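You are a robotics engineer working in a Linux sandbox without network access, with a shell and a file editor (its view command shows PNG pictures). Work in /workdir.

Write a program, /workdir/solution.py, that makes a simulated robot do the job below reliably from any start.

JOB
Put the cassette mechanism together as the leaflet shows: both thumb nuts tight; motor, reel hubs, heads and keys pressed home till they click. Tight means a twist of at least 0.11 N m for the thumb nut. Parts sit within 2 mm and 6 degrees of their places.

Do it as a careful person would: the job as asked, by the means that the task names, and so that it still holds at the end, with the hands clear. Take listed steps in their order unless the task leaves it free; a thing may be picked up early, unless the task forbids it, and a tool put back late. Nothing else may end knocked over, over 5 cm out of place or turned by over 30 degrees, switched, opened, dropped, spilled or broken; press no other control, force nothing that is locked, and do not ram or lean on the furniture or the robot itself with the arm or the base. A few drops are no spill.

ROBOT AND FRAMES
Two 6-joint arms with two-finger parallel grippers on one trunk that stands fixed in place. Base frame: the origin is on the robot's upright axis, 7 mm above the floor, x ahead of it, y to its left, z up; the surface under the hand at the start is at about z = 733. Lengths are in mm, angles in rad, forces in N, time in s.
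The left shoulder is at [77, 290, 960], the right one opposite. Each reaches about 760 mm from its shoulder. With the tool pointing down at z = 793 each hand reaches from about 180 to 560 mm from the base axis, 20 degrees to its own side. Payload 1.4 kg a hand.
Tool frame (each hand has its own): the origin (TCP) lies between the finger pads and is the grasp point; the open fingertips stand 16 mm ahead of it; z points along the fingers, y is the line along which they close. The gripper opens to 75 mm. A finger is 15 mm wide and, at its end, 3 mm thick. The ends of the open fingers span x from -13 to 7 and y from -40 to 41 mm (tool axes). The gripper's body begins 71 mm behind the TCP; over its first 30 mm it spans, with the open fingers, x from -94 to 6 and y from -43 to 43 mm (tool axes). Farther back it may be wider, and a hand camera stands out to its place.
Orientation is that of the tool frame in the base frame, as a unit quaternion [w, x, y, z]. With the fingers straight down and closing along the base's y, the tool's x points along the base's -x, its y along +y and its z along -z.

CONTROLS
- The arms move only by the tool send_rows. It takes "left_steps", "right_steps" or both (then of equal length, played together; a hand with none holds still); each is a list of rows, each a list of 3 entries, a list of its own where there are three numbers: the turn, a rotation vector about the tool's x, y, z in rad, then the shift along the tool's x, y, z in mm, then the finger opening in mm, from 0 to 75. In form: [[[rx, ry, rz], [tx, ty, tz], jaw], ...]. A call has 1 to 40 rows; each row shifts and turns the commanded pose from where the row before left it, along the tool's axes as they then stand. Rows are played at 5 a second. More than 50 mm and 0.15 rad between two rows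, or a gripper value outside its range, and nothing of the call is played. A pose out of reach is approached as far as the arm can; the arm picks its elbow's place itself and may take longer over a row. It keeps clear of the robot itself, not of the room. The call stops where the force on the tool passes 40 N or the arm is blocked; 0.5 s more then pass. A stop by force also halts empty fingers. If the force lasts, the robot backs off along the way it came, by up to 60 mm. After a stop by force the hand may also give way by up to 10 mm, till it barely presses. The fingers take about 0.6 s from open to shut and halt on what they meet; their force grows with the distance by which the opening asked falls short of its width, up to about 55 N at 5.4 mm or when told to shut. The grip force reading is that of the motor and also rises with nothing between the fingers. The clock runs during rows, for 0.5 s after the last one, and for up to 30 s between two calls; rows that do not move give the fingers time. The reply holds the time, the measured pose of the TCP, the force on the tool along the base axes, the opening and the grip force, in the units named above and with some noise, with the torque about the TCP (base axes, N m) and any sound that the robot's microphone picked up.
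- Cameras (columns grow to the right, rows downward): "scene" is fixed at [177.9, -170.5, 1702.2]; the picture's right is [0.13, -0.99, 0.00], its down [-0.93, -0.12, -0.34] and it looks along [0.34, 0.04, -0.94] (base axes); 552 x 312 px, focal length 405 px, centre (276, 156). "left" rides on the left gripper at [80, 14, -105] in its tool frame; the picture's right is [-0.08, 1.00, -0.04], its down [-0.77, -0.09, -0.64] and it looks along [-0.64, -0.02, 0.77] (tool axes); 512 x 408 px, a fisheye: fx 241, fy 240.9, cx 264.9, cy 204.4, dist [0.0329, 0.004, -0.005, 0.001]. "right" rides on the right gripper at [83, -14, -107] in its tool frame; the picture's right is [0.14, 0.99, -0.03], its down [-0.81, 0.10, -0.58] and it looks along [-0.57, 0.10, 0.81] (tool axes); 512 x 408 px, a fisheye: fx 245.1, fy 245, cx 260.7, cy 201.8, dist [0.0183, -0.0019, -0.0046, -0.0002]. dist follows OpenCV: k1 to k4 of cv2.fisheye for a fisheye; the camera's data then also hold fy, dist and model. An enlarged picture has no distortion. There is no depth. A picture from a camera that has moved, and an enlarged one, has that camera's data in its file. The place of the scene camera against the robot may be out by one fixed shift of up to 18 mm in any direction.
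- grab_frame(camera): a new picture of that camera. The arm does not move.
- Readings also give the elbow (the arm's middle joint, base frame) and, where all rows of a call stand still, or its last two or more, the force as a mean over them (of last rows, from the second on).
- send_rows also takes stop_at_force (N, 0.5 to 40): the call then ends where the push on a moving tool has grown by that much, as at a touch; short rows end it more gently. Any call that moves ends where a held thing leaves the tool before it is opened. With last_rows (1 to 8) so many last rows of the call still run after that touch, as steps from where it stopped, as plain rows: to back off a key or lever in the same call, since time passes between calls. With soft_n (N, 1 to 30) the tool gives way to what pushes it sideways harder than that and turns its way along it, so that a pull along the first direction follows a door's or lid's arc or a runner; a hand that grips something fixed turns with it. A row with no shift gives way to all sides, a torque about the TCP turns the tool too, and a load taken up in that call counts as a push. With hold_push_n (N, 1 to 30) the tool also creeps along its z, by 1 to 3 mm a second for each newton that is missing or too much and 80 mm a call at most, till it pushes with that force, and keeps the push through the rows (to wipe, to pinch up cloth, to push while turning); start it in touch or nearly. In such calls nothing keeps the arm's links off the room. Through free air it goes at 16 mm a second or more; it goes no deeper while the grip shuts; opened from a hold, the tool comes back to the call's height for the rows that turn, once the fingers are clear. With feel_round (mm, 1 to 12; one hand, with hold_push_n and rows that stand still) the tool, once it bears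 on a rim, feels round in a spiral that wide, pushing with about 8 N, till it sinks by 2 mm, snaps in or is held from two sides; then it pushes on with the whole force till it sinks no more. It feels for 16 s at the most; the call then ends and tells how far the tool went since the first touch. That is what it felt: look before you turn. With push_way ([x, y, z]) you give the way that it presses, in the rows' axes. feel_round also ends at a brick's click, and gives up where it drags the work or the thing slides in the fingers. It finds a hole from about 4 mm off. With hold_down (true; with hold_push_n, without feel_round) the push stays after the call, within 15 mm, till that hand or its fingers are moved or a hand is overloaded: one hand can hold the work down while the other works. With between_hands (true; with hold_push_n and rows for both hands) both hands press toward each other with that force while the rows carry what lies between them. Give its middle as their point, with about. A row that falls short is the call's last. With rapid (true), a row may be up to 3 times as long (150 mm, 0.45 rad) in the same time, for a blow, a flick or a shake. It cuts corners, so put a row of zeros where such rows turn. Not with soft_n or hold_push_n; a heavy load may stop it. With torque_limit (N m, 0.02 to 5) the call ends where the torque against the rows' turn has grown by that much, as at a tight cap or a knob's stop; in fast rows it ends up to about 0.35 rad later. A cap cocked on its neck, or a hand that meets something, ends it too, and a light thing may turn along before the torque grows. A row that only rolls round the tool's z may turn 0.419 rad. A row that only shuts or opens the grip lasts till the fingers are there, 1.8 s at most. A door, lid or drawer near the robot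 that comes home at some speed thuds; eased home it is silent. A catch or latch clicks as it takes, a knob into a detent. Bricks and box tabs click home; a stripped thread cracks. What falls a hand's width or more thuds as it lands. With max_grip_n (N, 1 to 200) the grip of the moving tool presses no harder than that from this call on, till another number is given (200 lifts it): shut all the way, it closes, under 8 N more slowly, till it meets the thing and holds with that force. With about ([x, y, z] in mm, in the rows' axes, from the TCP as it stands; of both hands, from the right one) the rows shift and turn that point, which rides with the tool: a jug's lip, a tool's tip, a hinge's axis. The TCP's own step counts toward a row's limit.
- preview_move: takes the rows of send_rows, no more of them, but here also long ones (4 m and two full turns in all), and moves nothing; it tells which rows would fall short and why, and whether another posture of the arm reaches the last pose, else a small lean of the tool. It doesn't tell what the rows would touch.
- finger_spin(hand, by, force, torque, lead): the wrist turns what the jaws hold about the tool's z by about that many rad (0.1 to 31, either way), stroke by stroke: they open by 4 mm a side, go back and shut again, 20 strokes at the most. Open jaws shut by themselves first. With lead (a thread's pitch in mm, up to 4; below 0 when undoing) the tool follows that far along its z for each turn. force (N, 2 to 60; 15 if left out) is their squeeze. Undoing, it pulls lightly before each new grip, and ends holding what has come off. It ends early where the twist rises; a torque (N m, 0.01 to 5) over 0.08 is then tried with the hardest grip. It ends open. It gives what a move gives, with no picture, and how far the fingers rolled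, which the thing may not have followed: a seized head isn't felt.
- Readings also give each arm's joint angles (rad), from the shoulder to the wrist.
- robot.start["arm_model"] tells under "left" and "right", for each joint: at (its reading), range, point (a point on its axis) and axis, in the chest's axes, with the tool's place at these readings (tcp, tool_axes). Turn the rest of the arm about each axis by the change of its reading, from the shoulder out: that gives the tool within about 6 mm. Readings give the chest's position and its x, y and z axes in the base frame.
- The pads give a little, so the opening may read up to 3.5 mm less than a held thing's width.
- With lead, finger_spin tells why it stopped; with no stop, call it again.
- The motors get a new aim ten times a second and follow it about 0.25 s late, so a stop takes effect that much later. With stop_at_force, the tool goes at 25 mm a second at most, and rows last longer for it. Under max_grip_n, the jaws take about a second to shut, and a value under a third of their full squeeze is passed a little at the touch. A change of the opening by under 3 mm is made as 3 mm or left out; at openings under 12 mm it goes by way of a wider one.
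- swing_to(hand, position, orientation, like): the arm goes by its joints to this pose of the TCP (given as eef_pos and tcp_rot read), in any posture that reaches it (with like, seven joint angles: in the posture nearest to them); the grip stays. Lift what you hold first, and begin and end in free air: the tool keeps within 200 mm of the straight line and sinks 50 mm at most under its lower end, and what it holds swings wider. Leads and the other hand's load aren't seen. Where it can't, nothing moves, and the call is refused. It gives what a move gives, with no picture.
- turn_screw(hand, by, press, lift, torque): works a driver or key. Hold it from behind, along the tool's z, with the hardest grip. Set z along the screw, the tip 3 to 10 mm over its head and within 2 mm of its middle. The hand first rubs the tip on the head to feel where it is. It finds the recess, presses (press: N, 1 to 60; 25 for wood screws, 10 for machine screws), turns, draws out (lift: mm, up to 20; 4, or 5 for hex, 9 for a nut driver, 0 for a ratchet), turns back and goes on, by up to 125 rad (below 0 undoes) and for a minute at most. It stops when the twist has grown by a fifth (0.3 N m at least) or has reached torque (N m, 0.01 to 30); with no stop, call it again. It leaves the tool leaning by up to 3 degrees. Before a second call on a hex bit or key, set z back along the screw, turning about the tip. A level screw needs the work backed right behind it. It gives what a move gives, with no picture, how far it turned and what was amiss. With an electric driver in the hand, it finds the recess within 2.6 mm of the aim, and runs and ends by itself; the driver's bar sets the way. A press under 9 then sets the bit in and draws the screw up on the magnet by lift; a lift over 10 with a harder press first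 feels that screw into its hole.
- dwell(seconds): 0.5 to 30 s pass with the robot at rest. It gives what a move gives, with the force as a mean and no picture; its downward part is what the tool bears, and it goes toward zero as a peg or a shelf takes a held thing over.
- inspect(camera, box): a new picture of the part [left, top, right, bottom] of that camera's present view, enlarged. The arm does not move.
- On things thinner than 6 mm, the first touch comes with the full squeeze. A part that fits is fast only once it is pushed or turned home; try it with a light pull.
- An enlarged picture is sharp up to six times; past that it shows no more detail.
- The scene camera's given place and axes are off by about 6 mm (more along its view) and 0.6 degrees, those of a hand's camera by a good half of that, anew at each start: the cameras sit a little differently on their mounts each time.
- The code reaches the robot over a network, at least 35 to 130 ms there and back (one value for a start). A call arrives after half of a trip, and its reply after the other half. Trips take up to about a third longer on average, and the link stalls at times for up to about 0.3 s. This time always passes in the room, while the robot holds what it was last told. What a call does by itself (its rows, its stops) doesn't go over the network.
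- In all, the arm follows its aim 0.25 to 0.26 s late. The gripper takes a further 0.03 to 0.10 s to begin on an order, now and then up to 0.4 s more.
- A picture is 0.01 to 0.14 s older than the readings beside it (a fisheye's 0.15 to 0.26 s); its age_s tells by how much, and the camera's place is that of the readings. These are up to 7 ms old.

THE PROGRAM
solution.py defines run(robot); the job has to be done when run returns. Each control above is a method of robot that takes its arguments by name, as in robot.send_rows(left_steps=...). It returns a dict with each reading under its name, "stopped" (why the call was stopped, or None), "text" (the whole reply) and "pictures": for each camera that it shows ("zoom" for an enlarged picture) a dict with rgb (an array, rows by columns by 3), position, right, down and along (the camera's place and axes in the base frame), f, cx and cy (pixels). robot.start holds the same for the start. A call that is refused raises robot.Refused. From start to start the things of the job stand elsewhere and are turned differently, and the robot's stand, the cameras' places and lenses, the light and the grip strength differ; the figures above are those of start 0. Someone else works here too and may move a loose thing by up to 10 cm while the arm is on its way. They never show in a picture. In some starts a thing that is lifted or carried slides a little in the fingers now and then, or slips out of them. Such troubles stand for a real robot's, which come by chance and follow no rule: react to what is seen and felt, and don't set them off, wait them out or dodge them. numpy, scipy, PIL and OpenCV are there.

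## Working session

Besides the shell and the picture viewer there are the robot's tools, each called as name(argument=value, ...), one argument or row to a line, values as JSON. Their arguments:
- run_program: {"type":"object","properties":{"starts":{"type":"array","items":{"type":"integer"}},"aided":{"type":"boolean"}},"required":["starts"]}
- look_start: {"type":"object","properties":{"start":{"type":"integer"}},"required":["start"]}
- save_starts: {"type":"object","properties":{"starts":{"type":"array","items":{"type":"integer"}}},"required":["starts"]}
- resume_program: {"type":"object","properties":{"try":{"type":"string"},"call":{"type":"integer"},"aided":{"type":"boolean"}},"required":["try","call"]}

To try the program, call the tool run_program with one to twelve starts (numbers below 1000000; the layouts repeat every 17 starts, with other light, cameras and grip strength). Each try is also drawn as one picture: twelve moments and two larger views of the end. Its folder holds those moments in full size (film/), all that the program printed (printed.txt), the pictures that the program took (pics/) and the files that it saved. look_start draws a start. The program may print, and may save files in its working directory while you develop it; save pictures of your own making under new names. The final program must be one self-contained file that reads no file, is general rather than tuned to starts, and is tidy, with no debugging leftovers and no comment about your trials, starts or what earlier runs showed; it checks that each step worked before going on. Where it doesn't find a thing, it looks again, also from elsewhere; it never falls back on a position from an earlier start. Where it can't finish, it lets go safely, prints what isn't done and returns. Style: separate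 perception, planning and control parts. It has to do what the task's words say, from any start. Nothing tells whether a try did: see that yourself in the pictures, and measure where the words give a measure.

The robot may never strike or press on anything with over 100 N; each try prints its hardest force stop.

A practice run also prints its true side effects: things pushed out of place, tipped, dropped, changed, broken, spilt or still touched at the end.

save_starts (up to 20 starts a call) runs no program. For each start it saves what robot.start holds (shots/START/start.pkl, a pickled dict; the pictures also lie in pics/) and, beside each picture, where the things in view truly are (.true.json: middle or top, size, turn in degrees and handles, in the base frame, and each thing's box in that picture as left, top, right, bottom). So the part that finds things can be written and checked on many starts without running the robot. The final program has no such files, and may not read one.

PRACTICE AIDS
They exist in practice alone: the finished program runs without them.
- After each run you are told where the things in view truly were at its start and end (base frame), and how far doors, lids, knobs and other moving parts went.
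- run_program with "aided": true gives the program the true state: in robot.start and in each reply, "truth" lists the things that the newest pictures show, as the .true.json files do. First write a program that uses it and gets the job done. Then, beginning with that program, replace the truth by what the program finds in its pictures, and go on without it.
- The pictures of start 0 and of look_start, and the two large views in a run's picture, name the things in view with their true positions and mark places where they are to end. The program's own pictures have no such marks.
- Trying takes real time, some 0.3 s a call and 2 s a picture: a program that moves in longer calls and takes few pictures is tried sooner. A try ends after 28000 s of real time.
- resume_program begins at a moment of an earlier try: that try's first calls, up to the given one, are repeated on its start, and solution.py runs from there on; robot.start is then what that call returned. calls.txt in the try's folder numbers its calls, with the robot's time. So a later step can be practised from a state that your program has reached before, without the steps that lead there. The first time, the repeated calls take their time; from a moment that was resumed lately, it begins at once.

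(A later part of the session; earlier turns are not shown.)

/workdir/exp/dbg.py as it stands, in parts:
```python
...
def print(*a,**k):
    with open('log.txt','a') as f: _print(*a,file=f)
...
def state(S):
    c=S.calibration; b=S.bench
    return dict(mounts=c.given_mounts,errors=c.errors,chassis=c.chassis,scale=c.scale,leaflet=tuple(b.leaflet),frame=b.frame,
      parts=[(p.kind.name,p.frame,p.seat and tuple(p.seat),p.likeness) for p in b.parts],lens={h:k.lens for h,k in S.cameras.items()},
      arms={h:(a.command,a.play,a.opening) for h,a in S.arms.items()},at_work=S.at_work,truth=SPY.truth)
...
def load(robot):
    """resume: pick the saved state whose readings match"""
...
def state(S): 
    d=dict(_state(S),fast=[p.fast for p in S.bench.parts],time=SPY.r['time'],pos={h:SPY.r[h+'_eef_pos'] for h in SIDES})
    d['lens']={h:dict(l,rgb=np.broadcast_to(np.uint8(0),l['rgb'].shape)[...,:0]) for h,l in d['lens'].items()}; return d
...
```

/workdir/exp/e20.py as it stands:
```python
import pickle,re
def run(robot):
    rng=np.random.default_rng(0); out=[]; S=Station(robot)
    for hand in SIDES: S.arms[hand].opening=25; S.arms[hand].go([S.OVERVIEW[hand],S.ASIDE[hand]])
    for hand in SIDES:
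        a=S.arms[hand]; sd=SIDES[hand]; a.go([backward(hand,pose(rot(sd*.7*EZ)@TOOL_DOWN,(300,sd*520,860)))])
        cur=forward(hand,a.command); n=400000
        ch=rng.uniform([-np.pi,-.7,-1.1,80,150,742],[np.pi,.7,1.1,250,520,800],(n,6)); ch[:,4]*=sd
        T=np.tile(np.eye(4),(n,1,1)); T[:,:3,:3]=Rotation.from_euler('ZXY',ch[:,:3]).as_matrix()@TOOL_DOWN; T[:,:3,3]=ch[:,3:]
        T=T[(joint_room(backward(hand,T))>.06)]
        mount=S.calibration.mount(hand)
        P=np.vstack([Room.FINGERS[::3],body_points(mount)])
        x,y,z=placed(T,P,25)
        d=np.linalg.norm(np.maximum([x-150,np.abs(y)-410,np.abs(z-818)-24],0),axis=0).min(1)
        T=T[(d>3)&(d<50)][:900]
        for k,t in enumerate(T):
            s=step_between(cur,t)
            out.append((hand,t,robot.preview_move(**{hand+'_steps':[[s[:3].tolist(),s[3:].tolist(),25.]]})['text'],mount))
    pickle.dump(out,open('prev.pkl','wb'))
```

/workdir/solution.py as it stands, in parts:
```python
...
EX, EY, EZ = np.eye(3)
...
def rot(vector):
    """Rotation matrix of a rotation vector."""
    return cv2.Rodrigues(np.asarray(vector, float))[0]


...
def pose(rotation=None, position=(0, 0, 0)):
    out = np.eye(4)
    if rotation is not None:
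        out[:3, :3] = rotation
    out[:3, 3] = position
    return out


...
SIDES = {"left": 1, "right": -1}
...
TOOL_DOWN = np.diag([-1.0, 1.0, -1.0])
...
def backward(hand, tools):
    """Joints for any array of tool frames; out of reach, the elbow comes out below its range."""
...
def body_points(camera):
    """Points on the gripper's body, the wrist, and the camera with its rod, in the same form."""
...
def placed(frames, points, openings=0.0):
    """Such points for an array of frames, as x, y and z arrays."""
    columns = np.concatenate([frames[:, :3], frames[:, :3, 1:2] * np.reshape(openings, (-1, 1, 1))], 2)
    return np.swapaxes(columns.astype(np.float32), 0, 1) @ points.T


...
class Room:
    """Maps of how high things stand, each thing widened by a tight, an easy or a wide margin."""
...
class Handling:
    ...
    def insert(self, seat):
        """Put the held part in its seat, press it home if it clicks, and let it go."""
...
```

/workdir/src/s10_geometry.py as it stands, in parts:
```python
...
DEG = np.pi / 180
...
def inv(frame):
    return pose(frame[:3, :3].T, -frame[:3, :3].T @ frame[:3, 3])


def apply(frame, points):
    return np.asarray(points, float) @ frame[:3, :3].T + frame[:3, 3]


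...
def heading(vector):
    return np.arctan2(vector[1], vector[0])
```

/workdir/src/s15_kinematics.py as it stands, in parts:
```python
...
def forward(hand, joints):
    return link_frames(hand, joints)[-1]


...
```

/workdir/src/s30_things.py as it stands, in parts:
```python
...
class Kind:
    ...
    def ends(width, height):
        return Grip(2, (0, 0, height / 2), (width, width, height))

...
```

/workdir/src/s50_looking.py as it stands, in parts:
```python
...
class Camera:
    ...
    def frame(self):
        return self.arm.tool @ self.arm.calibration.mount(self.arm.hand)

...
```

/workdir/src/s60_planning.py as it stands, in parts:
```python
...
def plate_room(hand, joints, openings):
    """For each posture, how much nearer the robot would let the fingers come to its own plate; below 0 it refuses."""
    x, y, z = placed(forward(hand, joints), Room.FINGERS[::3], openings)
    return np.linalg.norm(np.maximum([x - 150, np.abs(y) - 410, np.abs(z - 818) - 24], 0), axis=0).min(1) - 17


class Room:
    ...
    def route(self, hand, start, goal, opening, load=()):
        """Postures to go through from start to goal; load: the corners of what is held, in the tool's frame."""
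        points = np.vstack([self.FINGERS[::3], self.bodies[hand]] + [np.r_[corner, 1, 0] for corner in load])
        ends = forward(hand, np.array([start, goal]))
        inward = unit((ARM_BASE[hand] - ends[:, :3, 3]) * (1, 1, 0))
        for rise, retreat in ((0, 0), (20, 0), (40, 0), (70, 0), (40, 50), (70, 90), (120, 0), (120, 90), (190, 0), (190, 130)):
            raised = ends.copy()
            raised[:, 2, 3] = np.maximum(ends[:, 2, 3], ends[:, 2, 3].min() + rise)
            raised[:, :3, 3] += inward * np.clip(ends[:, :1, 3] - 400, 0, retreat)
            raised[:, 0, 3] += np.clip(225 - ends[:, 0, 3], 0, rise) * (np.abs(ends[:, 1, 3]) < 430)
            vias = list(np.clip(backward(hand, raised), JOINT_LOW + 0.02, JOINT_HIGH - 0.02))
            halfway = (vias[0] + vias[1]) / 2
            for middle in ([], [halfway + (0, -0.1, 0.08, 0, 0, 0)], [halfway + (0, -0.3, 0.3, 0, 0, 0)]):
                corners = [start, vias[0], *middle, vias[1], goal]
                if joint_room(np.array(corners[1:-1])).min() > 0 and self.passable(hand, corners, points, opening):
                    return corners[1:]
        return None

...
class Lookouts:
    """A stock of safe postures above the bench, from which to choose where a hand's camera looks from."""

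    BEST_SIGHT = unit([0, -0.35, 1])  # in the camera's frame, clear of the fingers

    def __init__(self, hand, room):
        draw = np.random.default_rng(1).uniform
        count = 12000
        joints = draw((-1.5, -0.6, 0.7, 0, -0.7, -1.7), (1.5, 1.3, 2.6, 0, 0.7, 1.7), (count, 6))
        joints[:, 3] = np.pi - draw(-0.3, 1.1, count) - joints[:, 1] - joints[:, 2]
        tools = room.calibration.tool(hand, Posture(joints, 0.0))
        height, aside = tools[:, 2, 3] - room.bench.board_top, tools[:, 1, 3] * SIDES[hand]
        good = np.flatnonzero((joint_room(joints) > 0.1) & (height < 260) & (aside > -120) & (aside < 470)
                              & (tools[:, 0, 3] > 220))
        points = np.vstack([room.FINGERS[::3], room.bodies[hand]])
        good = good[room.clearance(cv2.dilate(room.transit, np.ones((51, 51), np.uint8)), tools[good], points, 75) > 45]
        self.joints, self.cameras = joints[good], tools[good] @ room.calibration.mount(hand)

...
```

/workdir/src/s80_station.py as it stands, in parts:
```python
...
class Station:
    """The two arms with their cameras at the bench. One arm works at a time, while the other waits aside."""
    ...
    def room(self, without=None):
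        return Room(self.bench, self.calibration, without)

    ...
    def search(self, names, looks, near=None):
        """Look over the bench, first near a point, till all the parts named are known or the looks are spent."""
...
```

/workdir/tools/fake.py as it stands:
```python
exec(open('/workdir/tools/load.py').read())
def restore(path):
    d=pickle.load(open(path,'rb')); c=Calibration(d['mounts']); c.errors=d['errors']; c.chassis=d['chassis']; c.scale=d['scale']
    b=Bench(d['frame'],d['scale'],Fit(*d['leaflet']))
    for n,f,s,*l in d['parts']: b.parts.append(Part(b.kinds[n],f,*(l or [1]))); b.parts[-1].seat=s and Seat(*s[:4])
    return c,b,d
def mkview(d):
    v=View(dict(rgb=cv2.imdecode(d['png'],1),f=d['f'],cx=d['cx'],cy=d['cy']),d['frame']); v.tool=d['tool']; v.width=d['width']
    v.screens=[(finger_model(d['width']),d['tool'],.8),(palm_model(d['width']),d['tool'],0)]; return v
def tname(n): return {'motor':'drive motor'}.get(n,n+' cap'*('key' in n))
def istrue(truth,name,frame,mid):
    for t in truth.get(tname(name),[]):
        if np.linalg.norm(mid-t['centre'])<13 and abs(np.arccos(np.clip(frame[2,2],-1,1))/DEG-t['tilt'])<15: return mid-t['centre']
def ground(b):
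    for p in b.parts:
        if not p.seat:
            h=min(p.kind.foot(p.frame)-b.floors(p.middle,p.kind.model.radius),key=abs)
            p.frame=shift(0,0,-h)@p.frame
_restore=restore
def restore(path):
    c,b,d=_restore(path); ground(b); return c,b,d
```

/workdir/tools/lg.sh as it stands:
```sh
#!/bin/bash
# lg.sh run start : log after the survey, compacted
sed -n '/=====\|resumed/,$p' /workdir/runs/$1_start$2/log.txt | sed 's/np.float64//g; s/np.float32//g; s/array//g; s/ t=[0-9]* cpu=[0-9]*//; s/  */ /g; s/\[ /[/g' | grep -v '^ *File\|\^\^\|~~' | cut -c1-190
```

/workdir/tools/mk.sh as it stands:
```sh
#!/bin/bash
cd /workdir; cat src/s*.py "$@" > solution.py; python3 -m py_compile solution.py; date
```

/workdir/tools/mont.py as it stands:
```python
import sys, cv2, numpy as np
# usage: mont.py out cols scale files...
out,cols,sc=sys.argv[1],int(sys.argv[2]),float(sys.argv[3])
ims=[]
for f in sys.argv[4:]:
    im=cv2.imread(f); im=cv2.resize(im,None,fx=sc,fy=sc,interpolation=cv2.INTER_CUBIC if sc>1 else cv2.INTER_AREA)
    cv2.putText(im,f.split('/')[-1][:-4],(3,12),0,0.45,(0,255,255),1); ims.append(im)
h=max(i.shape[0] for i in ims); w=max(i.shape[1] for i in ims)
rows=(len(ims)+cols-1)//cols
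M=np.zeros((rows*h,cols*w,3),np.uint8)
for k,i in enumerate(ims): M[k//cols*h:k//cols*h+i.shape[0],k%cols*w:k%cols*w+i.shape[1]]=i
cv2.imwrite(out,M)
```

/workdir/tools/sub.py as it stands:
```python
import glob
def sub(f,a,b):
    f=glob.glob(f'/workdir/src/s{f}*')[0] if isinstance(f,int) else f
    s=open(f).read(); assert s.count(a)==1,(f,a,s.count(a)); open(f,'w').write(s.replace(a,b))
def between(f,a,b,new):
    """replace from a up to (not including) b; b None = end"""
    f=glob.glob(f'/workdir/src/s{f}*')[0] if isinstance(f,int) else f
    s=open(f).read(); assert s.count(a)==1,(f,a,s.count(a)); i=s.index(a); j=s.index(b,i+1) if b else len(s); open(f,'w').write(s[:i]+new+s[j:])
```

run_program(
  starts=[162],
  aided=true,
)

```text
start 162: the program crashed; ended at 120 s after 904 calls; force stops 0; side effects: none; picture: runs/046_start162/film.png
truly, at the start (base frame, mm): flywheel middle [365.0, 261.0, 748.0], turned 91.0 degrees; idler gear middle [308.0, -5.0, 748.0], turned -72.0 degrees; cam gear middle [461.0, 278.0, 748.0], turned 144.0 degrees; reel gear middle [174.0, 424.0, 740.0], turned -119.0 degrees; reel gear middle [322.0, 338.0, 748.0], turned -39.0 degrees; deck plate middle [260.0, 298.0, 756.0], turned -83.0 degrees; pinch roller middle [569.0, -256.0, 739.0], turned -100.0 degrees; drive motor middle [184.0, 320.0, 747.0], turned -66.0 degrees; thumb nut middle [305.0, 28.0, 748.0], turned -112.0 degrees; reel hub middle [297.0, -192.0, 749.0], turned 139.0 degrees; thumb nut middle [424.0, 265.0, 748.0], turned -4.0 degrees; reel hub middle [326.0, -228.0, 749.0], turned -107.0 degrees; play head middle [288.0, -84.0, 748.0], turned -65.0 degrees; erase head middle [348.0, -282.0, 738.0], turned 146.0 degrees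; record key cap middle [235.0, -67.0, 745.0], turned 19.0 degrees; play key cap middle [276.0, 172.0, 749.0], turned 87.0 degrees
truly, at the end (base frame, mm): flywheel middle [365.0, 261.0, 748.0], turned 91.0 degrees; idler gear middle [308.0, -5.0, 748.0], turned -72.0 degrees; cam gear middle [461.0, 278.0, 748.0], turned 144.0 degrees; reel gear middle [174.0, 424.0, 740.0], turned -119.0 degrees; reel gear middle [322.0, 338.0, 748.0], turned -39.0 degrees; deck plate middle [260.0, 298.0, 756.0], turned -83.0 degrees; pinch roller middle [569.0, -256.0, 739.0], turned -100.0 degrees; drive motor middle [184.0, 320.0, 747.0], turned -66.0 degrees; thumb nut middle [305.0, 28.0, 748.0], turned -112.0 degrees; reel hub middle [297.0, -192.0, 749.0], turned 139.0 degrees; thumb nut middle [424.0, 265.0, 748.0], turned -4.0 degrees; reel hub middle [326.0, -228.0, 749.0], turned -107.0 degrees; play head middle [288.0, -84.0, 748.0], turned -65.0 degrees; erase head middle [348.0, -282.0, 738.0], turned 146.0 degrees; record key cap middle [235.0, -67.0, 745.0], turned 19.0 degrees; play key cap middle [276.0, 172.0, 749.0], turned 87.0 degrees
Traceback (most recent call last):
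  File "solution.py", line 2662, in run
    a=S.arms[hand]; sd=SIDES[hand]; a.go([backward(hand,pose(rot(sd*.7*EZ)@TOOL_DOWN,(300,sd*520,860)))])
                                    ~~~~^^^^^^^^^^^^^^^^^^^^^^^^^^^^^^^^^^^^^^^^^^^^^^^^^^^^^^^^^^^^^^^^^
  File "solution.py", line 1856, in go
    self.follow([*postures, postures[-1]])
    ~~~~~~~~~~~^^^^^^^^^^^^^^^^^^^^^^^^^^^
  File "solution.py", line 1852, in follow
    raise Halted(f"the {self.hand} arm was stopped: {reply['stopped'] or 'out of reach'}")
<run_path>.Halted: the right arm was stopped: stopped in row 6 (right hand): the arm was blocked; the commanded pose is now the measured one
```

```bash
cd /workdir && sed -i "s/if '===== ' in l and 'say' not in l: k=.*/if re.search(r'===== \\\\d+ ',l): k=l.split('===== ')[-1].split(' ',1)[1]/" /tmp/d.py && python3 /tmp/d.py | cut -c1-110 | head -50; python3 - <<'EOF'
exec(open('tools/sub.py').read())
sub('exp/e20.py','''    for hand in SIDES:
        a=''','''    for hand in ['left']:
        a=''')
sub('exp/e20.py','[:900]','[:1800]')
EOF
tools/mk.sh exp/e20.py; python3 -c "
from solution import *
for h,sd in SIDES.items(): print(backward(h,pose(rot(sd*.7*EZ)@TOOL_DOWN,(300,sd*520,860))))"
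```

```text
('034_start45', '#286', 'B', [-0.2, 0.3], np.float64(-6.6))
('034_start45', '#324', 'C', [-0.2, 0.3], np.float64(-6.5))
('039_start101', '#811', 'erase head', [-1.3, 0.3], np.float64(-4.2))
('039_start118', '#251', 'motor', [0.2, 0.0], np.float64(-0.9))
('042_start168', '#336', 'deck plate', [-0.2, 0.4], np.float64(-1.9))
('042_start168', '#563', 'thumb nut', [0.4, -2.2], np.float64(-1.5))
('042_start168', '#566', 'thumb nut', [-0.1, 2.8], np.float64(-0.9))
('042_start168', '#569', 'thumb nut', [-0.2, -1.4], np.float64(-1.8))
('042_start168', '#576', 'thumb nut', [0.9, 0.5], np.float64(-2.5))
('045_start162', '#257', 'motor', [-0.5, 0.7], np.float64(-1.5))

('036_start65', '#752', 'pinch roller', [0.5, 0.0], -3.8)
('036_start66', '#312', 'deck plate', [-0.5, 0.4], -3.9)
('036_start66', '#483', 'thumb nut', [1.0, 0.3], -3.0)
('036_start66', '#490', 'thumb nut', [0.9, 0.4], -2.7)
('036_start66', '#500', 'thumb nut', [-2.7, 0.8], 1.0)
('036_start66', '#507', 'thumb nut', [1.1, 0.5], -2.8)
('036_start66', '#515', 'thumb nut', [-2.8, 1.2], 0.3)
('036_start66', '#526', 'thumb nut', [0.8, -0.1], -3.2)
('036_start66', '#536', 'thumb nut', [-1.1, 1.8], 1.2)
('036_start66', '#542', 'thumb nut', [2.0, 0.5], -3.3)
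('036_start66', '#549', 'thumb nut', [0.4, -0.3], -4.2)
('036_start68', '#199', 'idler gear', [0.4, 0.1], -4.2)
('036_start71', '#338', 'thumb nut', [0.2, 0.0], -3.9)
('036_start71', '#491', 'thumb nut', [0.4, 0.2], -3.4)
('036_start71', '#499', 'thumb nut', [0.4, 0.2], -3.5)
('036_start71', '#507', 'thumb nut', [-1.9, 0.2], 0.1)
('036_start71', '#514', 'thumb nut', [0.3, 0.2], -3.5)
('037_start69', '#456', 'thumb nut', [1.1, 0.6], -4.0)
('037_start72', '#284', 'thumb nut', [-0.1, 0.3], -4.0)
('037_start72', '#427', 'thumb nut', [0.2, 0.0], -3.8)
('037_start76', '#311', 'deck plate', [2.8, 1.2], 0.7)
('037_start79', '#295', 'thumb nut', [0.1, 0.1], -3.7)
('037_start79', '#447', 'thumb nut', [-0.1, -1.9], -2.0)
('037_start80', '#315', 'thumb nut', [0.4, 0.1], -3.9)
('037_start84', '#311', 'deck plate', [-2.2, 0.4], -0.1)
('037_start84', '#358', 'thumb nut', [0.0, 0.4], 0.5)
('037_start84', '#365', 'thumb nut', [-1.4, 0.8], 0.5)
('037_start84', '#372', 'thumb nut', [-3.6, -0.1], -0.2)
('037_start84', '#535', 'thumb nut', [1.7, 0.2], -4.1)
('039_start101', '#325', 'thumb nut', [2.2, 0.1], -3.9)
('039_start118', '#351', 'thumb nut', [2.1, -0.3], -4.0)
('042_start153', '#318', 'deck plate', [0.7, -0.3], -1.5)
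('042_start153', '#325', 'deck plate', [-0.1, -0.4], -4.0)
('042_start156', '#306', 'thumb nut', [0.2, 0.2], -3.9)
('042_start157', '#313', 'deck plate', [1.6, 0.2], -0.0)
('042_start157', '#352', 'thumb nut', [-0.3, 0.5], -3.8)
('042_start157', '#499', 'thumb nut', [0.2, 0.2], -3.8)
('042_start159', '#555', 'thumb nut', [-0.7, -0.4], -3.0)
('042_start168', '#327', 'deck plate', [-0.7, 2.3], -1.4)
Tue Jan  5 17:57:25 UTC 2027
[ 0.73695421  0.45715487  1.74677891  0.93765888 -0.          0.03695421]
[-0.73695421  0.45715487  1.74677891  0.93765888 -0.         -0.03695421]
```

run_program(
  starts=[162],
  aided=true,
)

```text
start 162: the program ran to its end; ended at 226 s after 1803 calls; force stops 0; side effects: none; picture: runs/047_start162/film.png
truly, at the start (base frame, mm): flywheel middle [365.0, 261.0, 748.0], turned 91.0 degrees; idler gear middle [308.0, -5.0, 748.0], turned -72.0 degrees; cam gear middle [461.0, 278.0, 748.0], turned 144.0 degrees; reel gear middle [174.0, 424.0, 740.0], turned -119.0 degrees; reel gear middle [322.0, 338.0, 748.0], turned -39.0 degrees; deck plate middle [260.0, 298.0, 756.0], turned -83.0 degrees; pinch roller middle [569.0, -256.0, 739.0], turned -100.0 degrees; drive motor middle [184.0, 320.0, 747.0], turned -66.0 degrees; thumb nut middle [305.0, 28.0, 748.0], turned -112.0 degrees; reel hub middle [297.0, -192.0, 749.0], turned 139.0 degrees; thumb nut middle [424.0, 265.0, 748.0], turned -4.0 degrees; reel hub middle [326.0, -228.0, 749.0], turned -107.0 degrees; play head middle [288.0, -84.0, 748.0], turned -65.0 degrees; erase head middle [348.0, -282.0, 738.0], turned 146.0 degrees; record key cap middle [235.0, -67.0, 745.0], turned 19.0 degrees; play key cap middle [276.0, 172.0, 749.0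], turned 87.0 degrees
truly, at the end (base frame, mm): flywheel middle [365.0, 261.0, 748.0], turned 91.0 degrees; idler gear middle [308.0, -5.0, 748.0], turned -72.0 degrees; cam gear middle [461.0, 278.0, 748.0], turned 144.0 degrees; reel gear middle [174.0, 424.0, 740.0], turned -119.0 degrees; reel gear middle [322.0, 338.0, 748.0], turned -39.0 degrees; deck plate middle [260.0, 298.0, 756.0], turned -83.0 degrees; pinch roller middle [569.0, -256.0, 739.0], turned -100.0 degrees; drive motor middle [184.0, 320.0, 747.0], turned -66.0 degrees; thumb nut middle [305.0, 28.0, 748.0], turned -112.0 degrees; reel hub middle [297.0, -192.0, 749.0], turned 139.0 degrees; thumb nut middle [424.0, 265.0, 748.0], turned -4.0 degrees; reel hub middle [326.0, -228.0, 749.0], turned -107.0 degrees; play head middle [288.0, -84.0, 748.0], turned -65.0 degrees; erase head middle [348.0, -282.0, 738.0], turned 146.0 degrees; record key cap middle [235.0, -67.0, 745.0], turned 19.0 degrees; play key cap middle [276.0, 172.0, 749.0], turned 87.0 degrees
```

View /workdir/runs/046_start162/film.png

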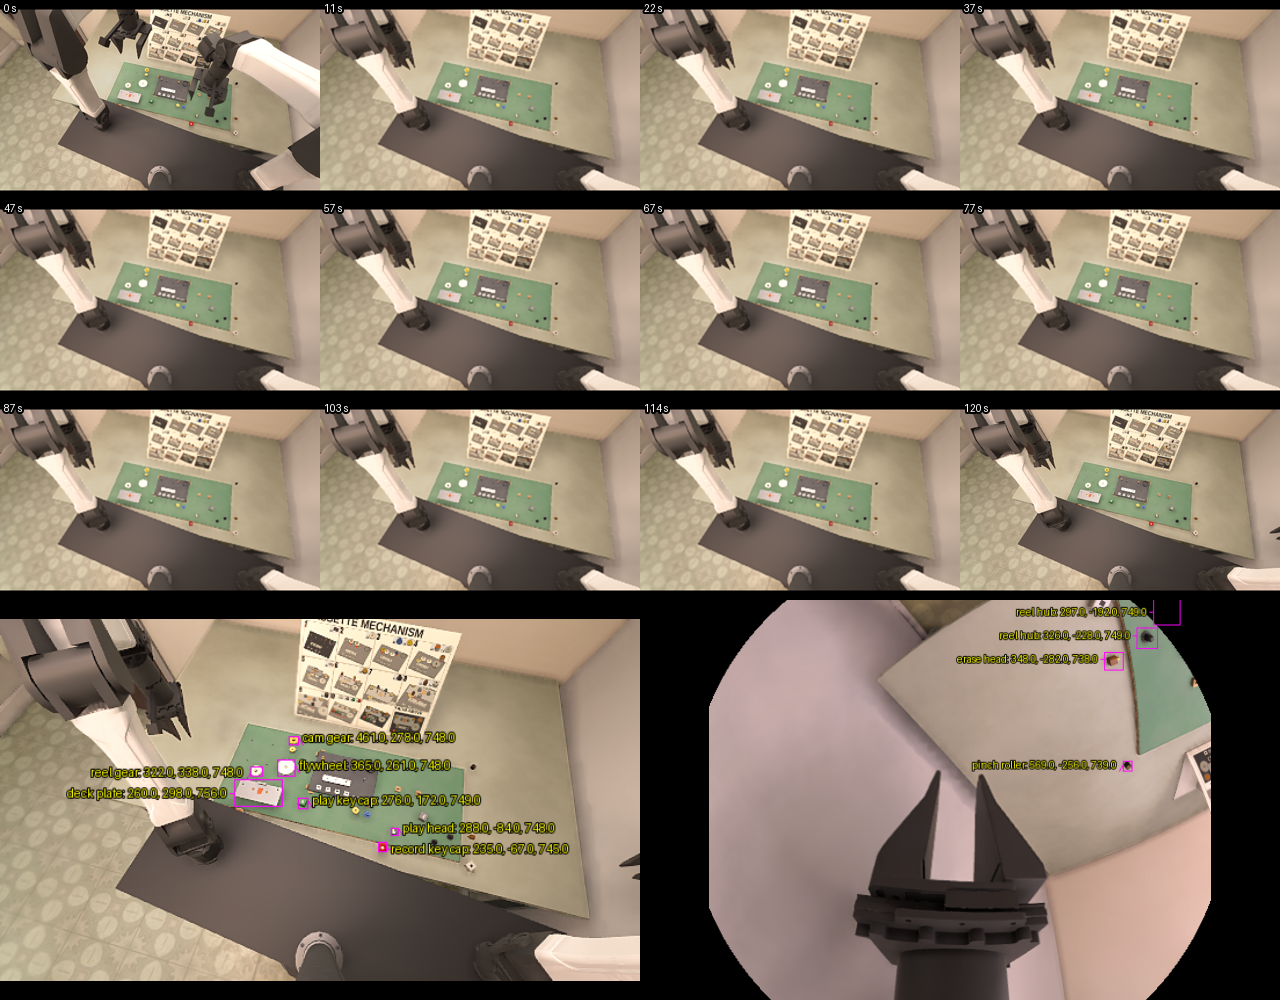

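```bash
cd /workdir && grep -h "REPLY stopped" runs/0[2-4]*/log.txt | sed 's/.*REPLY stopped in row [0-9]* ([a-z]* hand): //' | cut -c1-50 | sed 's/[0-9.]\+/#/g' | sort | uniq -c; grep -l "was blocked;" runs/*/log.txt; grep -n "def on_table" -A10 src/s30*.py; cat > /tmp/b.py <<'EOF'
import pickle,re,sys
sys.path.insert(0,'/workdir')
from solution import *
np.set_printoptions(precision=1,suppress=True,linewidth=170)
D=pickle.load(open('runs/047_start162/prev.pkl','rb'))
T=np.array([d[1] for d in D]); bad=np.array(['short' in d[2] for d in D]); B=body_points(D[0][3])
G=[Room.FINGERS[Room.FINGERS[:,2]>-10][::2],Room.FINGERS[Room.FINGERS[:,2]<=-10],B[:36],B[36:54],B[54:62],B[62:]]
G[0]=Room.FINGERS[Room.FINGERS[:,2]>-10]
P=[placed(T,g,25) for g in G]; res=[]
def dd(X,Y,lo,hi): return np.array([np.linalg.norm(np.maximum([x-X,y-Y,np.maximum(lo-z,z-hi)],0),axis=0).min(1) for x,y,z in P]).T
for X,Y,lo,hi in itertools.product((145,150,155,160),(400,410,420,430),(780,790,800),(830,840,850)):
    g_=dd(X,Y,lo,hi); m=np.zeros(6)+163-X
    for it in range(2):
        for g in range(6):
            sc=[]
            for v in np.arange(-1,45,1.):
                mm=m.copy(); mm[g]=v; sc.append((((g_<mm).any(1)!=bad).sum(),v))
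            m[g]=min(sc)[1]
    res.append((int(min(sc)[0]),X,Y,lo,hi,tuple(m.astype(int).tolist())))
print(bad.sum(),len(bad),*sorted(res)[:6],sep='\n')
r=min(res); g_=dd(*r[1:5]); k=np.flatnonzero(bad&~(g_<np.array(r[5])+4).any(1)); print(len(k))
for i in k[:14]: print(T[i,:3,3],g_[i],backward('left',T[i]),D[i][2][45:110])
EOF
python3 /tmp/b.py
```

```text
      3 the arm was blocked (arm near the robot's body); t
      2 the arm was blocked (hand on something outside); t
      3 the force on the tool passed its limit at # N (th
     14 the held thing left the tool; the commanded pose i
    176 the torque grew by the amount asked; the commanded
300:    def on_table(self, points):
301-        return apply(inv(self.frame), points)[..., 1] > TABLE_FRONT * self.scale
302-
303-    def on_chassis(self, points):
304-        return (np.abs(apply(inv(self.frame), points) / self.scale - CHASSIS_MIDDLE)[..., :2] < CHASSIS_SIZE / 2).all(-1)
305-
306-    def floors(self, point, radius):
307-        """The heights of the broad surfaces that lie within radius of a point."""
308-        middle = apply(inv(self.frame), point)[:2]
309-        ring = np.vstack([circle(share * radius, 8, middle) for share in (0.2, 1)]) / self.scale
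310-        tops = np.full(len(ring), float(TABLE_TOP))
524
1800
(108, 150, 420, 800, 840, (14, 14, 9, -1, 16, 24))
(111, 150, 420, 800, 850, (14, 14, 9, 1, 8, 15))
(120, 150, 420, 800, 830, (14, 15, 10, -1, 23, 33))
(121, 150, 420, 790, 850, (8, 12, 9, 1, 8, 15))
(122, 155, 420, 800, 840, (10, 13, 7, -1, 13, 21))
(122, 160, 430, 790, 850, (1, 2, 1, -1, 4, 11))
29
[189.  192.1 789.9] [28.9 26.1 26.1 83.1 49.9 57.1] [-0.1  0.1  2.7  0.3  0.4 -0.4]  arm would meet the robot's body; short by 89.0 mm and 0.14 rad; 
[111.3 471.3 753.1] [47.5 26.8 16.3 77.7 90.9 83.2] [ 0.6  1.   2.1  0.9 -0.5  0.9]  arm would meet the robot's body; short by 8.0 mm and 0.052 rad; 
[206.2 322.  800. ] [39.8 26.8 15.5 75.  42.3 60.6] [-0.4 -0.1  2.8  0.3 -0.4  0.1]  arm would meet the robot's body; short by 12.0 mm and 0.07 rad; 
[214.  152.4 764. ] [51.2 38.  32.7 83.8 20.8 49.8] [-0.4  0.3  2.7  0.1  0.7  0.7]  arm would meet the robot's body; short by 124.0 mm and 0.593 rad
[243.3 177.2 742.5] [ 76.8  31.   39.9 101.3 209.6 174.6] [-0.7  0.7  2.   1.   0.1  1.9] nt 6 at its end (1 is at the shoulder); short by 184.0 mm and 1.4
[208.7 441.4 785.9] [ 32.5  18.2  23.   87.7 131.6 103.2] [ 0.9  0.1  2.6  0.5 -0.1 -1.7]  arm would meet the robot's body; short by 4.0 mm and 0.052 rad; 
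[207.8 510.3 766.5] [95.9 66.8 22.2 52.1 27.7 31. ] [ 0.4  0.5  2.9 -0.9 -1.  -0.2]  arm would meet the robot's body; short by 52.0 mm and 0.436 rad;
[211.2 289.  796.3] [50.6 42.7 45.1 93.3 25.5 46.1] [ 0.2 -0.2  2.8  0.3  0.3  0.2]  arm would meet the robot's body; short by 28.0 mm and 0.087 rad;
[135.8 387.  746.6] [36.6 19.4 16.7 72.4 34.2 36.5] [1.  1.  2.  1.  0.2 0.3]  arm would meet the robot's body; short by 14.0 mm and 0.052 rad;
[193.9 471.4 789.2] [47.2 30.3 18.8 81.6 95.6 77.8] [ 1.1  0.   2.7  0.3  0.  -1.3]  arm would meet the robot's body; short by 5.0 mm and 0.052 rad; 
[207.9 305.5 795.3] [46.4 37.3 37.6 92.7 28.9 47.9] [ 0.1 -0.3  2.8  0.3  0.1  0.2]  arm would meet the robot's body; short by 29.0 mm and 0.105 rad;
[161.7 166.7 743.2] [45.5 20.6 17.3 74.3 37.4 38.8] [-0.7  0.8  2.1  0.8  0.1 -0.2]  arm would meet the robot's body; short by 4.0 mm and 0.017 rad; 
[214.6 223.  788.3] [45.1 37.4 31.4 85.7 38.7 60.3] [0.1 0.3 2.6 0.6 0.8 1.5]  arm would meet the robot's body; short by 110.0 mm and 0.716 rad
[228.9 511.6 761.8] [108.7  76.4  30.2  22.6  70.9  61.4] [ 1.5  0.9  2.8 -0.9  0.9 -1.9]  arm would meet the robot's body; short by 4.0 mm and 0.07 rad; n
```

```bash
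cd /workdir && grep -n "hand on something outside\|passed its limit" runs/0[2-4]*/log.txt | grep REPLY | cut -c1-150; python3 - <<'EOF'
exec(open('tools/sub.py').read())
sub(60,'np.abs(y) - 410, np.abs(z - 818) - 24]','np.abs(y) - 420, np.abs(z - 818) - 22]')
sub(60,'(np.abs(ends[:, 1, 3]) < 430)','(np.abs(ends[:, 1, 3]) < 450)')
EOF
python3 tools/mont.py /tmp/m.png 4 0.7 $(for s in $(seq 0 16); do ls shots/$s/pics/*scene.png; done)
```

```text
runs/022_start11/log.txt:280:   #386 REPLY stopped in row 2 (right hand): the arm was blocked (hand on something outside); the commanded pose is now t
runs/029_start38/log.txt:88:   #158 REPLY stopped in row 1 (left hand): the force on the tool passed its limit at 40 N (the readings are from after th
runs/029_start38/log.txt:109:   #174 REPLY stopped in row 1 (left hand): the force on the tool passed its limit at 40 N (the readings are from after t
runs/039_start101/log.txt:661:   #927 REPLY stopped in row 20 (left hand): the force on the tool passed its limit at 53 N (the readings are from after
runs/039_start118/log.txt:596:   #849 REPLY stopped in row 2 (left hand): the arm was blocked (hand on something outside); the commanded pose is now t
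```

View /tmp/m.png

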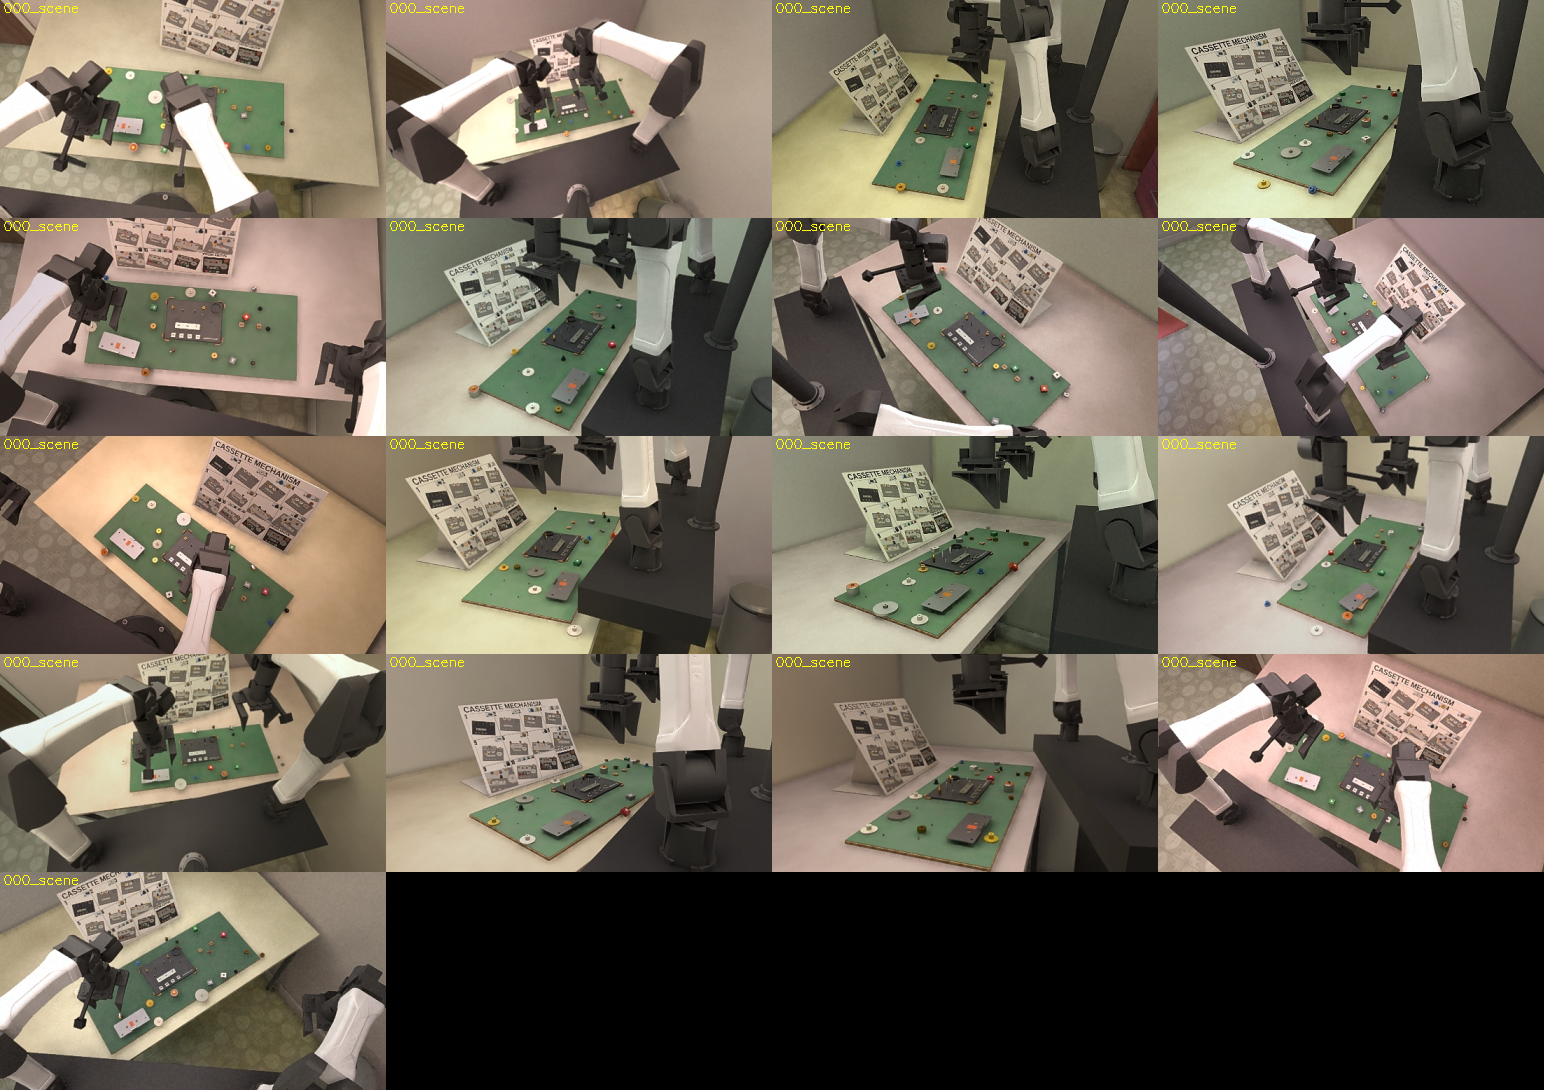

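```bash
cd /workdir && tools/mk.sh && cat > /tmp/c.py <<'EOF'
exec(open('/workdir/tools/fake.py').read())
import re
np.set_printoptions(precision=0,suppress=True,linewidth=170)
F={}
for f in sorted(glob.glob('runs/0*/state.pkl')):
    if int(f[5:8])>=15: F[int(re.search(r'start(\d+)',f).group(1))%17]=f
for s,px in {0:[(363,0),(380,185)],16:[(318,63),(270,0)],4:[(372,0),(376,80)],12:[(330,55),(352,120)],8:[(386,170),(360,218)],1:[(650-386,50),(655-386,105)]}.items():
    p=pickle.load(open(f'shots/{s}/start.pkl','rb'))['pictures']['scene']; c,b,d=restore(F[s])
    for u,v in np.array(px)/.7:
        r=np.array(p['along'])+np.array(p['right'])*(u-p['cx'])/p['f']+np.array(p['down'])*(v-p['cy'])/p['f']; o=np.array(p['position'])
        q=o+r*(b.table_top-o[2])/r[2]; print(s,q,apply(inv(b.frame),q))
for s in range(17):
    c,b,d=restore(F[s]); R=Room(b,c); P=np.vstack([R.FINGERS[::3],R.bodies['right']])
    def ext(q): return placed(inv(b.frame)@forward('right',np.reshape(q,(-1,6))),P,75)[0].max(1)
    L=Lookouts('right',R)
    print(s,round(heading(b.frame[:3,1])/DEG),b.frame[:2,3],'aside',ext(Station.ASIDE['right']),'over',ext(Station.OVERVIEW['right']),'look max',ext(L.joints).max().round(),'exp',ext(backward('right',pose(rot(-.7*EZ)@TOOL_DOWN,(300,-520,860)))),'parts',max(apply(inv(b.frame),p.middle)[0] for p in b.parts if p.sure).round())
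EOF
python3 /tmp/c.py
```

```text
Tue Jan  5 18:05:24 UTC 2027
0 [1103. -774.  731.] [697. 532. -16.]
0 [ 339. -776.  731.] [ 681. -232.  -16.]
16 [ 786. -629.  730.] [ 678. -241.  -17.]
16 [1133. -425.  730.] [735. 158. -17.]
4 [ 995. -571.  727.] [654. 446. -17.]
4 [ 680. -614.  727.] [654. 128. -17.]
12 [ 546. -908.  742.] [773. 175. -16.]
12 [ 171. -786.  742.] [ 684. -209.  -16.]
8 [ 667. -790.  739.] [646. 280. -17.]
8 [ 469. -761.  739.] [657.  81. -17.]
1 [ 713. -803.  745.] [709. 314. -16.]
1 [ 268. -580.  745.] [ 516. -145.  -16.]
0 1 [554. -89.] aside [421.] over [309.] look max 529.0 exp [524.] parts 381.0
1 -4 [446. -75.] aside [447.] over [345.] look max 555.0 exp [550.] parts 390.0
2 8 [474.  64.] aside [555.] over [426.] look max 667.0 exp [658.] parts 386.0
3 -13 [ 393. -146.] aside [376.] over [299.] look max 502.0 exp [472.] parts 386.0
4 8 [466.  18.] aside [511.] over [382.] look max 616.0 exp [614.] parts 274.0
5 2 [436.  57.] aside [569.] over [447.] look max 663.0 exp [672.] parts 343.0
6 13 [517.  27.] aside [489.] over [363.] look max 620.0 exp [591.] parts 382.0
7 4 [461. -26.] aside [479.] over [359.] look max 592.0 exp [583.] parts 364.0
8 -12 [ 522. -101.] aside [446.] over [364.] look max 570.0 exp [544.] parts 386.0
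9 7 [419. 113.] aside [615.] over [490.] look max 726.0 exp [718.] parts 388.0
10 -9 [510.  -2.] aside [536.] over [439.] look max 656.0 exp [637.] parts 395.0
11 3 [412.  52.] aside [563.] over [440.] look max 663.0 exp [667.] parts 385.0
12 -5 [ 440. -123.] aside [401.] over [298.] look max 518.0 exp [503.] parts 386.0
13 -9 [457. -82.] aside [449.] over [356.] look max 568.0 exp [549.] parts 386.0
14 -13 [445. -48.] aside [484.] over [394.] look max 609.0 exp [580.] parts 342.0
15 7 [463.  29.] aside [523.] over [394.] look max 629.0 exp [626.] parts 376.0
16 39 [552.  52.] aside [309.] over [227.] look max 551.0 exp [393.] parts 389.0
```

```bash
cd /workdir && grep -n "TABLE_FRONT" src/*.py | head -3; python3 - <<'EOF'
exec(open('tools/sub.py').read())
sub(60,'''        self.joints, self.cameras = joints[good]''','''        good = good[placed(inv(room.bench.frame) @ tools[good], points, 75)[0].max(1) < self.RIGHTMOST]
        self.joints, self.cameras = joints[good]''')
sub(60,'''clear of the fingers
''','''clear of the fingers
    RIGHTMOST = 620  # from the chassis; farther on the table ends at a wall
''')
EOF
tools/lg.sh 045 156 | awk '/===== 10/,/===== 11/' | cut -c1-150 | grep -v "nearness" | head -40;  tools/lg.sh 045 164 | awk '/===== 4/,/===== 5/' | cut -c1-150 | head -14
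```

```text
src/s30_things.py:14:BOARD_TOP, TABLE_TOP, TABLE_FRONT = -8, -17, -258
src/s30_things.py:301:        return apply(inv(self.frame), points)[..., 1] > TABLE_FRONT * self.scale
#605 ===== 10 reel hub
#605 PLAN reel hub [116.75 -460.14 732.42] ('right', (9.6), (19.6), 'cost', (2.8), 'tilt', -15, None)
#606 fingers 19.6 -> 20.3 [0. 0. 0.]
#609 lying 0.7 [0.7 -3.3 2.4] [1. 0. 0.]
#610 desc [-0.5 -0.2 -0.8] Fz 0.6
#611 lying 0.07 [-10.4 -6.1 -5.2] [0. 1. 0.]
reel hub: the reel hub isn't where it was; trying again
#614 spot [113. -461. 737.] reel hub 0.58 up [-0. 0. 1.] (([2.16, 0.01, 1.33]), 0)
#616 spot [113. -461. 737.] reel hub 0.57 up [-0. 0. 1.] (([2.61, -0.4 , 1.32]), 0)
#616 PLAN reel hub [116.59 -460.37 732.37] ('right', (9.6), (19.6), 'cost', (2.7), 'tilt', -23, None)
#617 fingers 19.6 -> 19.8 [0.5 -0.1 0.1]
#620 lying 0.51 [-1.9 -2.9 2.5] [-0. -0. -0.]
#621 desc [-0.8 0.1 0. ] Fz 1.0
#622 lying 0.08 [-11.4 -6.3 -6.2] [-0. 0. -0.]
reel hub: the reel hub isn't where it was; trying again
#625 spot [114. -462. 736.] reel hub 0.56 up [0. 0.01 1. ] (([2.63, -0.11, 1.34]), 0)
#627 spot [114. -462. 736.] reel hub 0.57 up [-0.01 0.01 1. ] (([2.69, 0.23, 1.36]), 0)
#627 PLAN reel hub [116.65 -459.72 732.41] ('right', (9.6), (19.6), 'cost', (3.0), 'tilt', -23, None)
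#628 fingers 19.6 -> 19.4 [0. -0.1 0. ]
#631 lying 0.57 [-4. -0.2 1. ] [-0. 0. -0.]
#632 desc [-0.3 -0.2 -0.4] Fz 0.8
#633 lying 0.24 [-0. -0.2 -0.1] [1. 2. 0.]
reel hub: the reel hub isn't where it was; trying again
#638 spot [114. -462. 737.] reel hub 0.54 up [0.01 0. 1. ] (([1.84, -0.28, 1.34]), 0)
#640 spot [114. -462. 737.] reel hub 0.56 up [-0. 0. 1.] (([2.57, -0.07, 1.32]), 0)
#640 PLAN reel hub [116.55 -460.04 732.37] ('right', (9.6), (19.6), 'cost', (2.9), 'tilt', -30, None)
#641 fingers 19.6 -> 19.4 [0.3 -0.2 -0.2]
#644 lying 0.7 [-3.5 -1.7 1.1] [-0. -0. -0.]
#645 desc [0.2 1. 0.8] Fz 0.7
#646 lying 0.77 [-0.4 -0.2 0.1] [0. 0. 0.]
#647 desc [0.1 -0.3 0.8] Fz 0.7
#648 lying 0.76 [0.2 0.2 -0.1] [-0. -0. -0.]
#649 fingers 0 -> 7.9 [-0.4 0.1 -0.2]
#654 held 0.8 [0.5 -0.1 -0.7] [0. 0. 0.]
#655 seat 0.82 ch [0.3 0.1 -1.6] OFF [-0.88 1.15 19.99] [-0.3 -0.6 -0.1]
#656 desc [0.1 -0.1 0.6] Fz 1.6
#657 sink [0. -0.1 -3.3] F [-0.3 0.9 1.5]
#658 wiggle 5 [-0.8 -1.6 -5.5] F [-0.6 -1.1 -0.6]
#659 held 0.78 [0.2 -0. -0.4] [0. 0. 0.]
#660 seat 0.82 ch [-0.7 -1.2 -0.3] OFF [0.35 0.72 3.22] [-0. 0.3 -0. ]
#211 ===== 4 motor
#211 PLAN motor [266.99 339.11 742.49] None
#211 FETCH ('left', (27.9), (0.3), False, ([-80., 0., 26.]))
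#212 fingers 36.4 -> 36.6 [1.5 -1.5 2.8]
#215 lying 0.97 [-0.4 0. -2. ] [0. -1. 0.]
#216 desc [0.4 0.7 -0.3] Fz 0.3
#217 lying 0.97 [0.4 0. -0.2] [0. 0. 0.]
#218 fingers 0 -> 26.4 [-0.2 -0.3 -0. ]
#218 nearness 0 grip 57.8
#223 sink [0.7 -0.4 -5.2] F [-2.8 -0.3 4.6]
#225 fingers 32.9 -> 33.5 [0.8 -0.7 0.3]
#228 spot [268. 334. 765.]
#230 spot [268. 334. 765.]
#232 spot [268. 334. 765.]
```

```bash
cd /workdir && python3 tools/mont.py /tmp/m.png 4 0.75 runs/045_start156/ov/{0609,0611,0622,0633}_lying.jpg $(ls runs/045_start164/ov/02[2-5]* | head -8); tools/lg.sh 045 164 | awk '/===== 4/,/===== 5/' | cut -c1-150 | sed -n 15,36p
```

```text
#234 spot [391. 295. 755.] motor 0.91 up [0.01 -0. 1. ] (([1.86, 0.36, 0.64]), 0)
#234 PLAN motor [392.95 296.32 742.45] ('left', (27.9), (37.9), 'cost', (1.6), 'tilt', 8, None)
#235 fingers 37.9 -> 37.8 [0. -0.1 -0. ]
#238 lying 0.06 [-14.5 7.4 -0.7] [-1. 1. 0.]
motor: the motor isn't where it was; trying again
#241 spot [393. 296. 756.]
#243 spot [393. 296. 756.]
#245 spot [393. 296. 756.]
#247 tile 18
#248 spot [398. 212. 745.] motor 0.94 up [0.01 -0. 1. ] (([2.32, -0.04, 0.62]), 0)
#248 PLAN motor [392.45 216.94 742.43] ('left', (27.9), (37.9), 'cost', (1.6), 'tilt', 8, None)
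#249 fingers 37.9 -> 37.8 [0. -0.2 0.1]
#252 lying 0.93 [1.3 0.4 -1.1] [-0. -0. 0.]
#253 desc [0.3 -0.7 0. ] Fz 0.1
#254 lying 0.87 [-0.1 -0.7 -0.6] [0. 0. -0.]
#255 fingers 0 -> 26.7 [-0.1 0.2 -0.4]
#255 nearness 0 grip 58.2
#260 held 0.9 [-0.7 -0.1 0.5] [0. -1. -0.]
#261 seat 0.73 ch [0.4 0.1 0.5] OFF [1.81 2.65 10.84] [-0.4 -0.3 0.1]
#262 desc [-1. 0.3 -1. ] Fz -0.1
#263 desc [-1. -0.2 -0.6] Fz -0.9
#264 desc [0.4 -1.5 2.2] Fz 0.0
```

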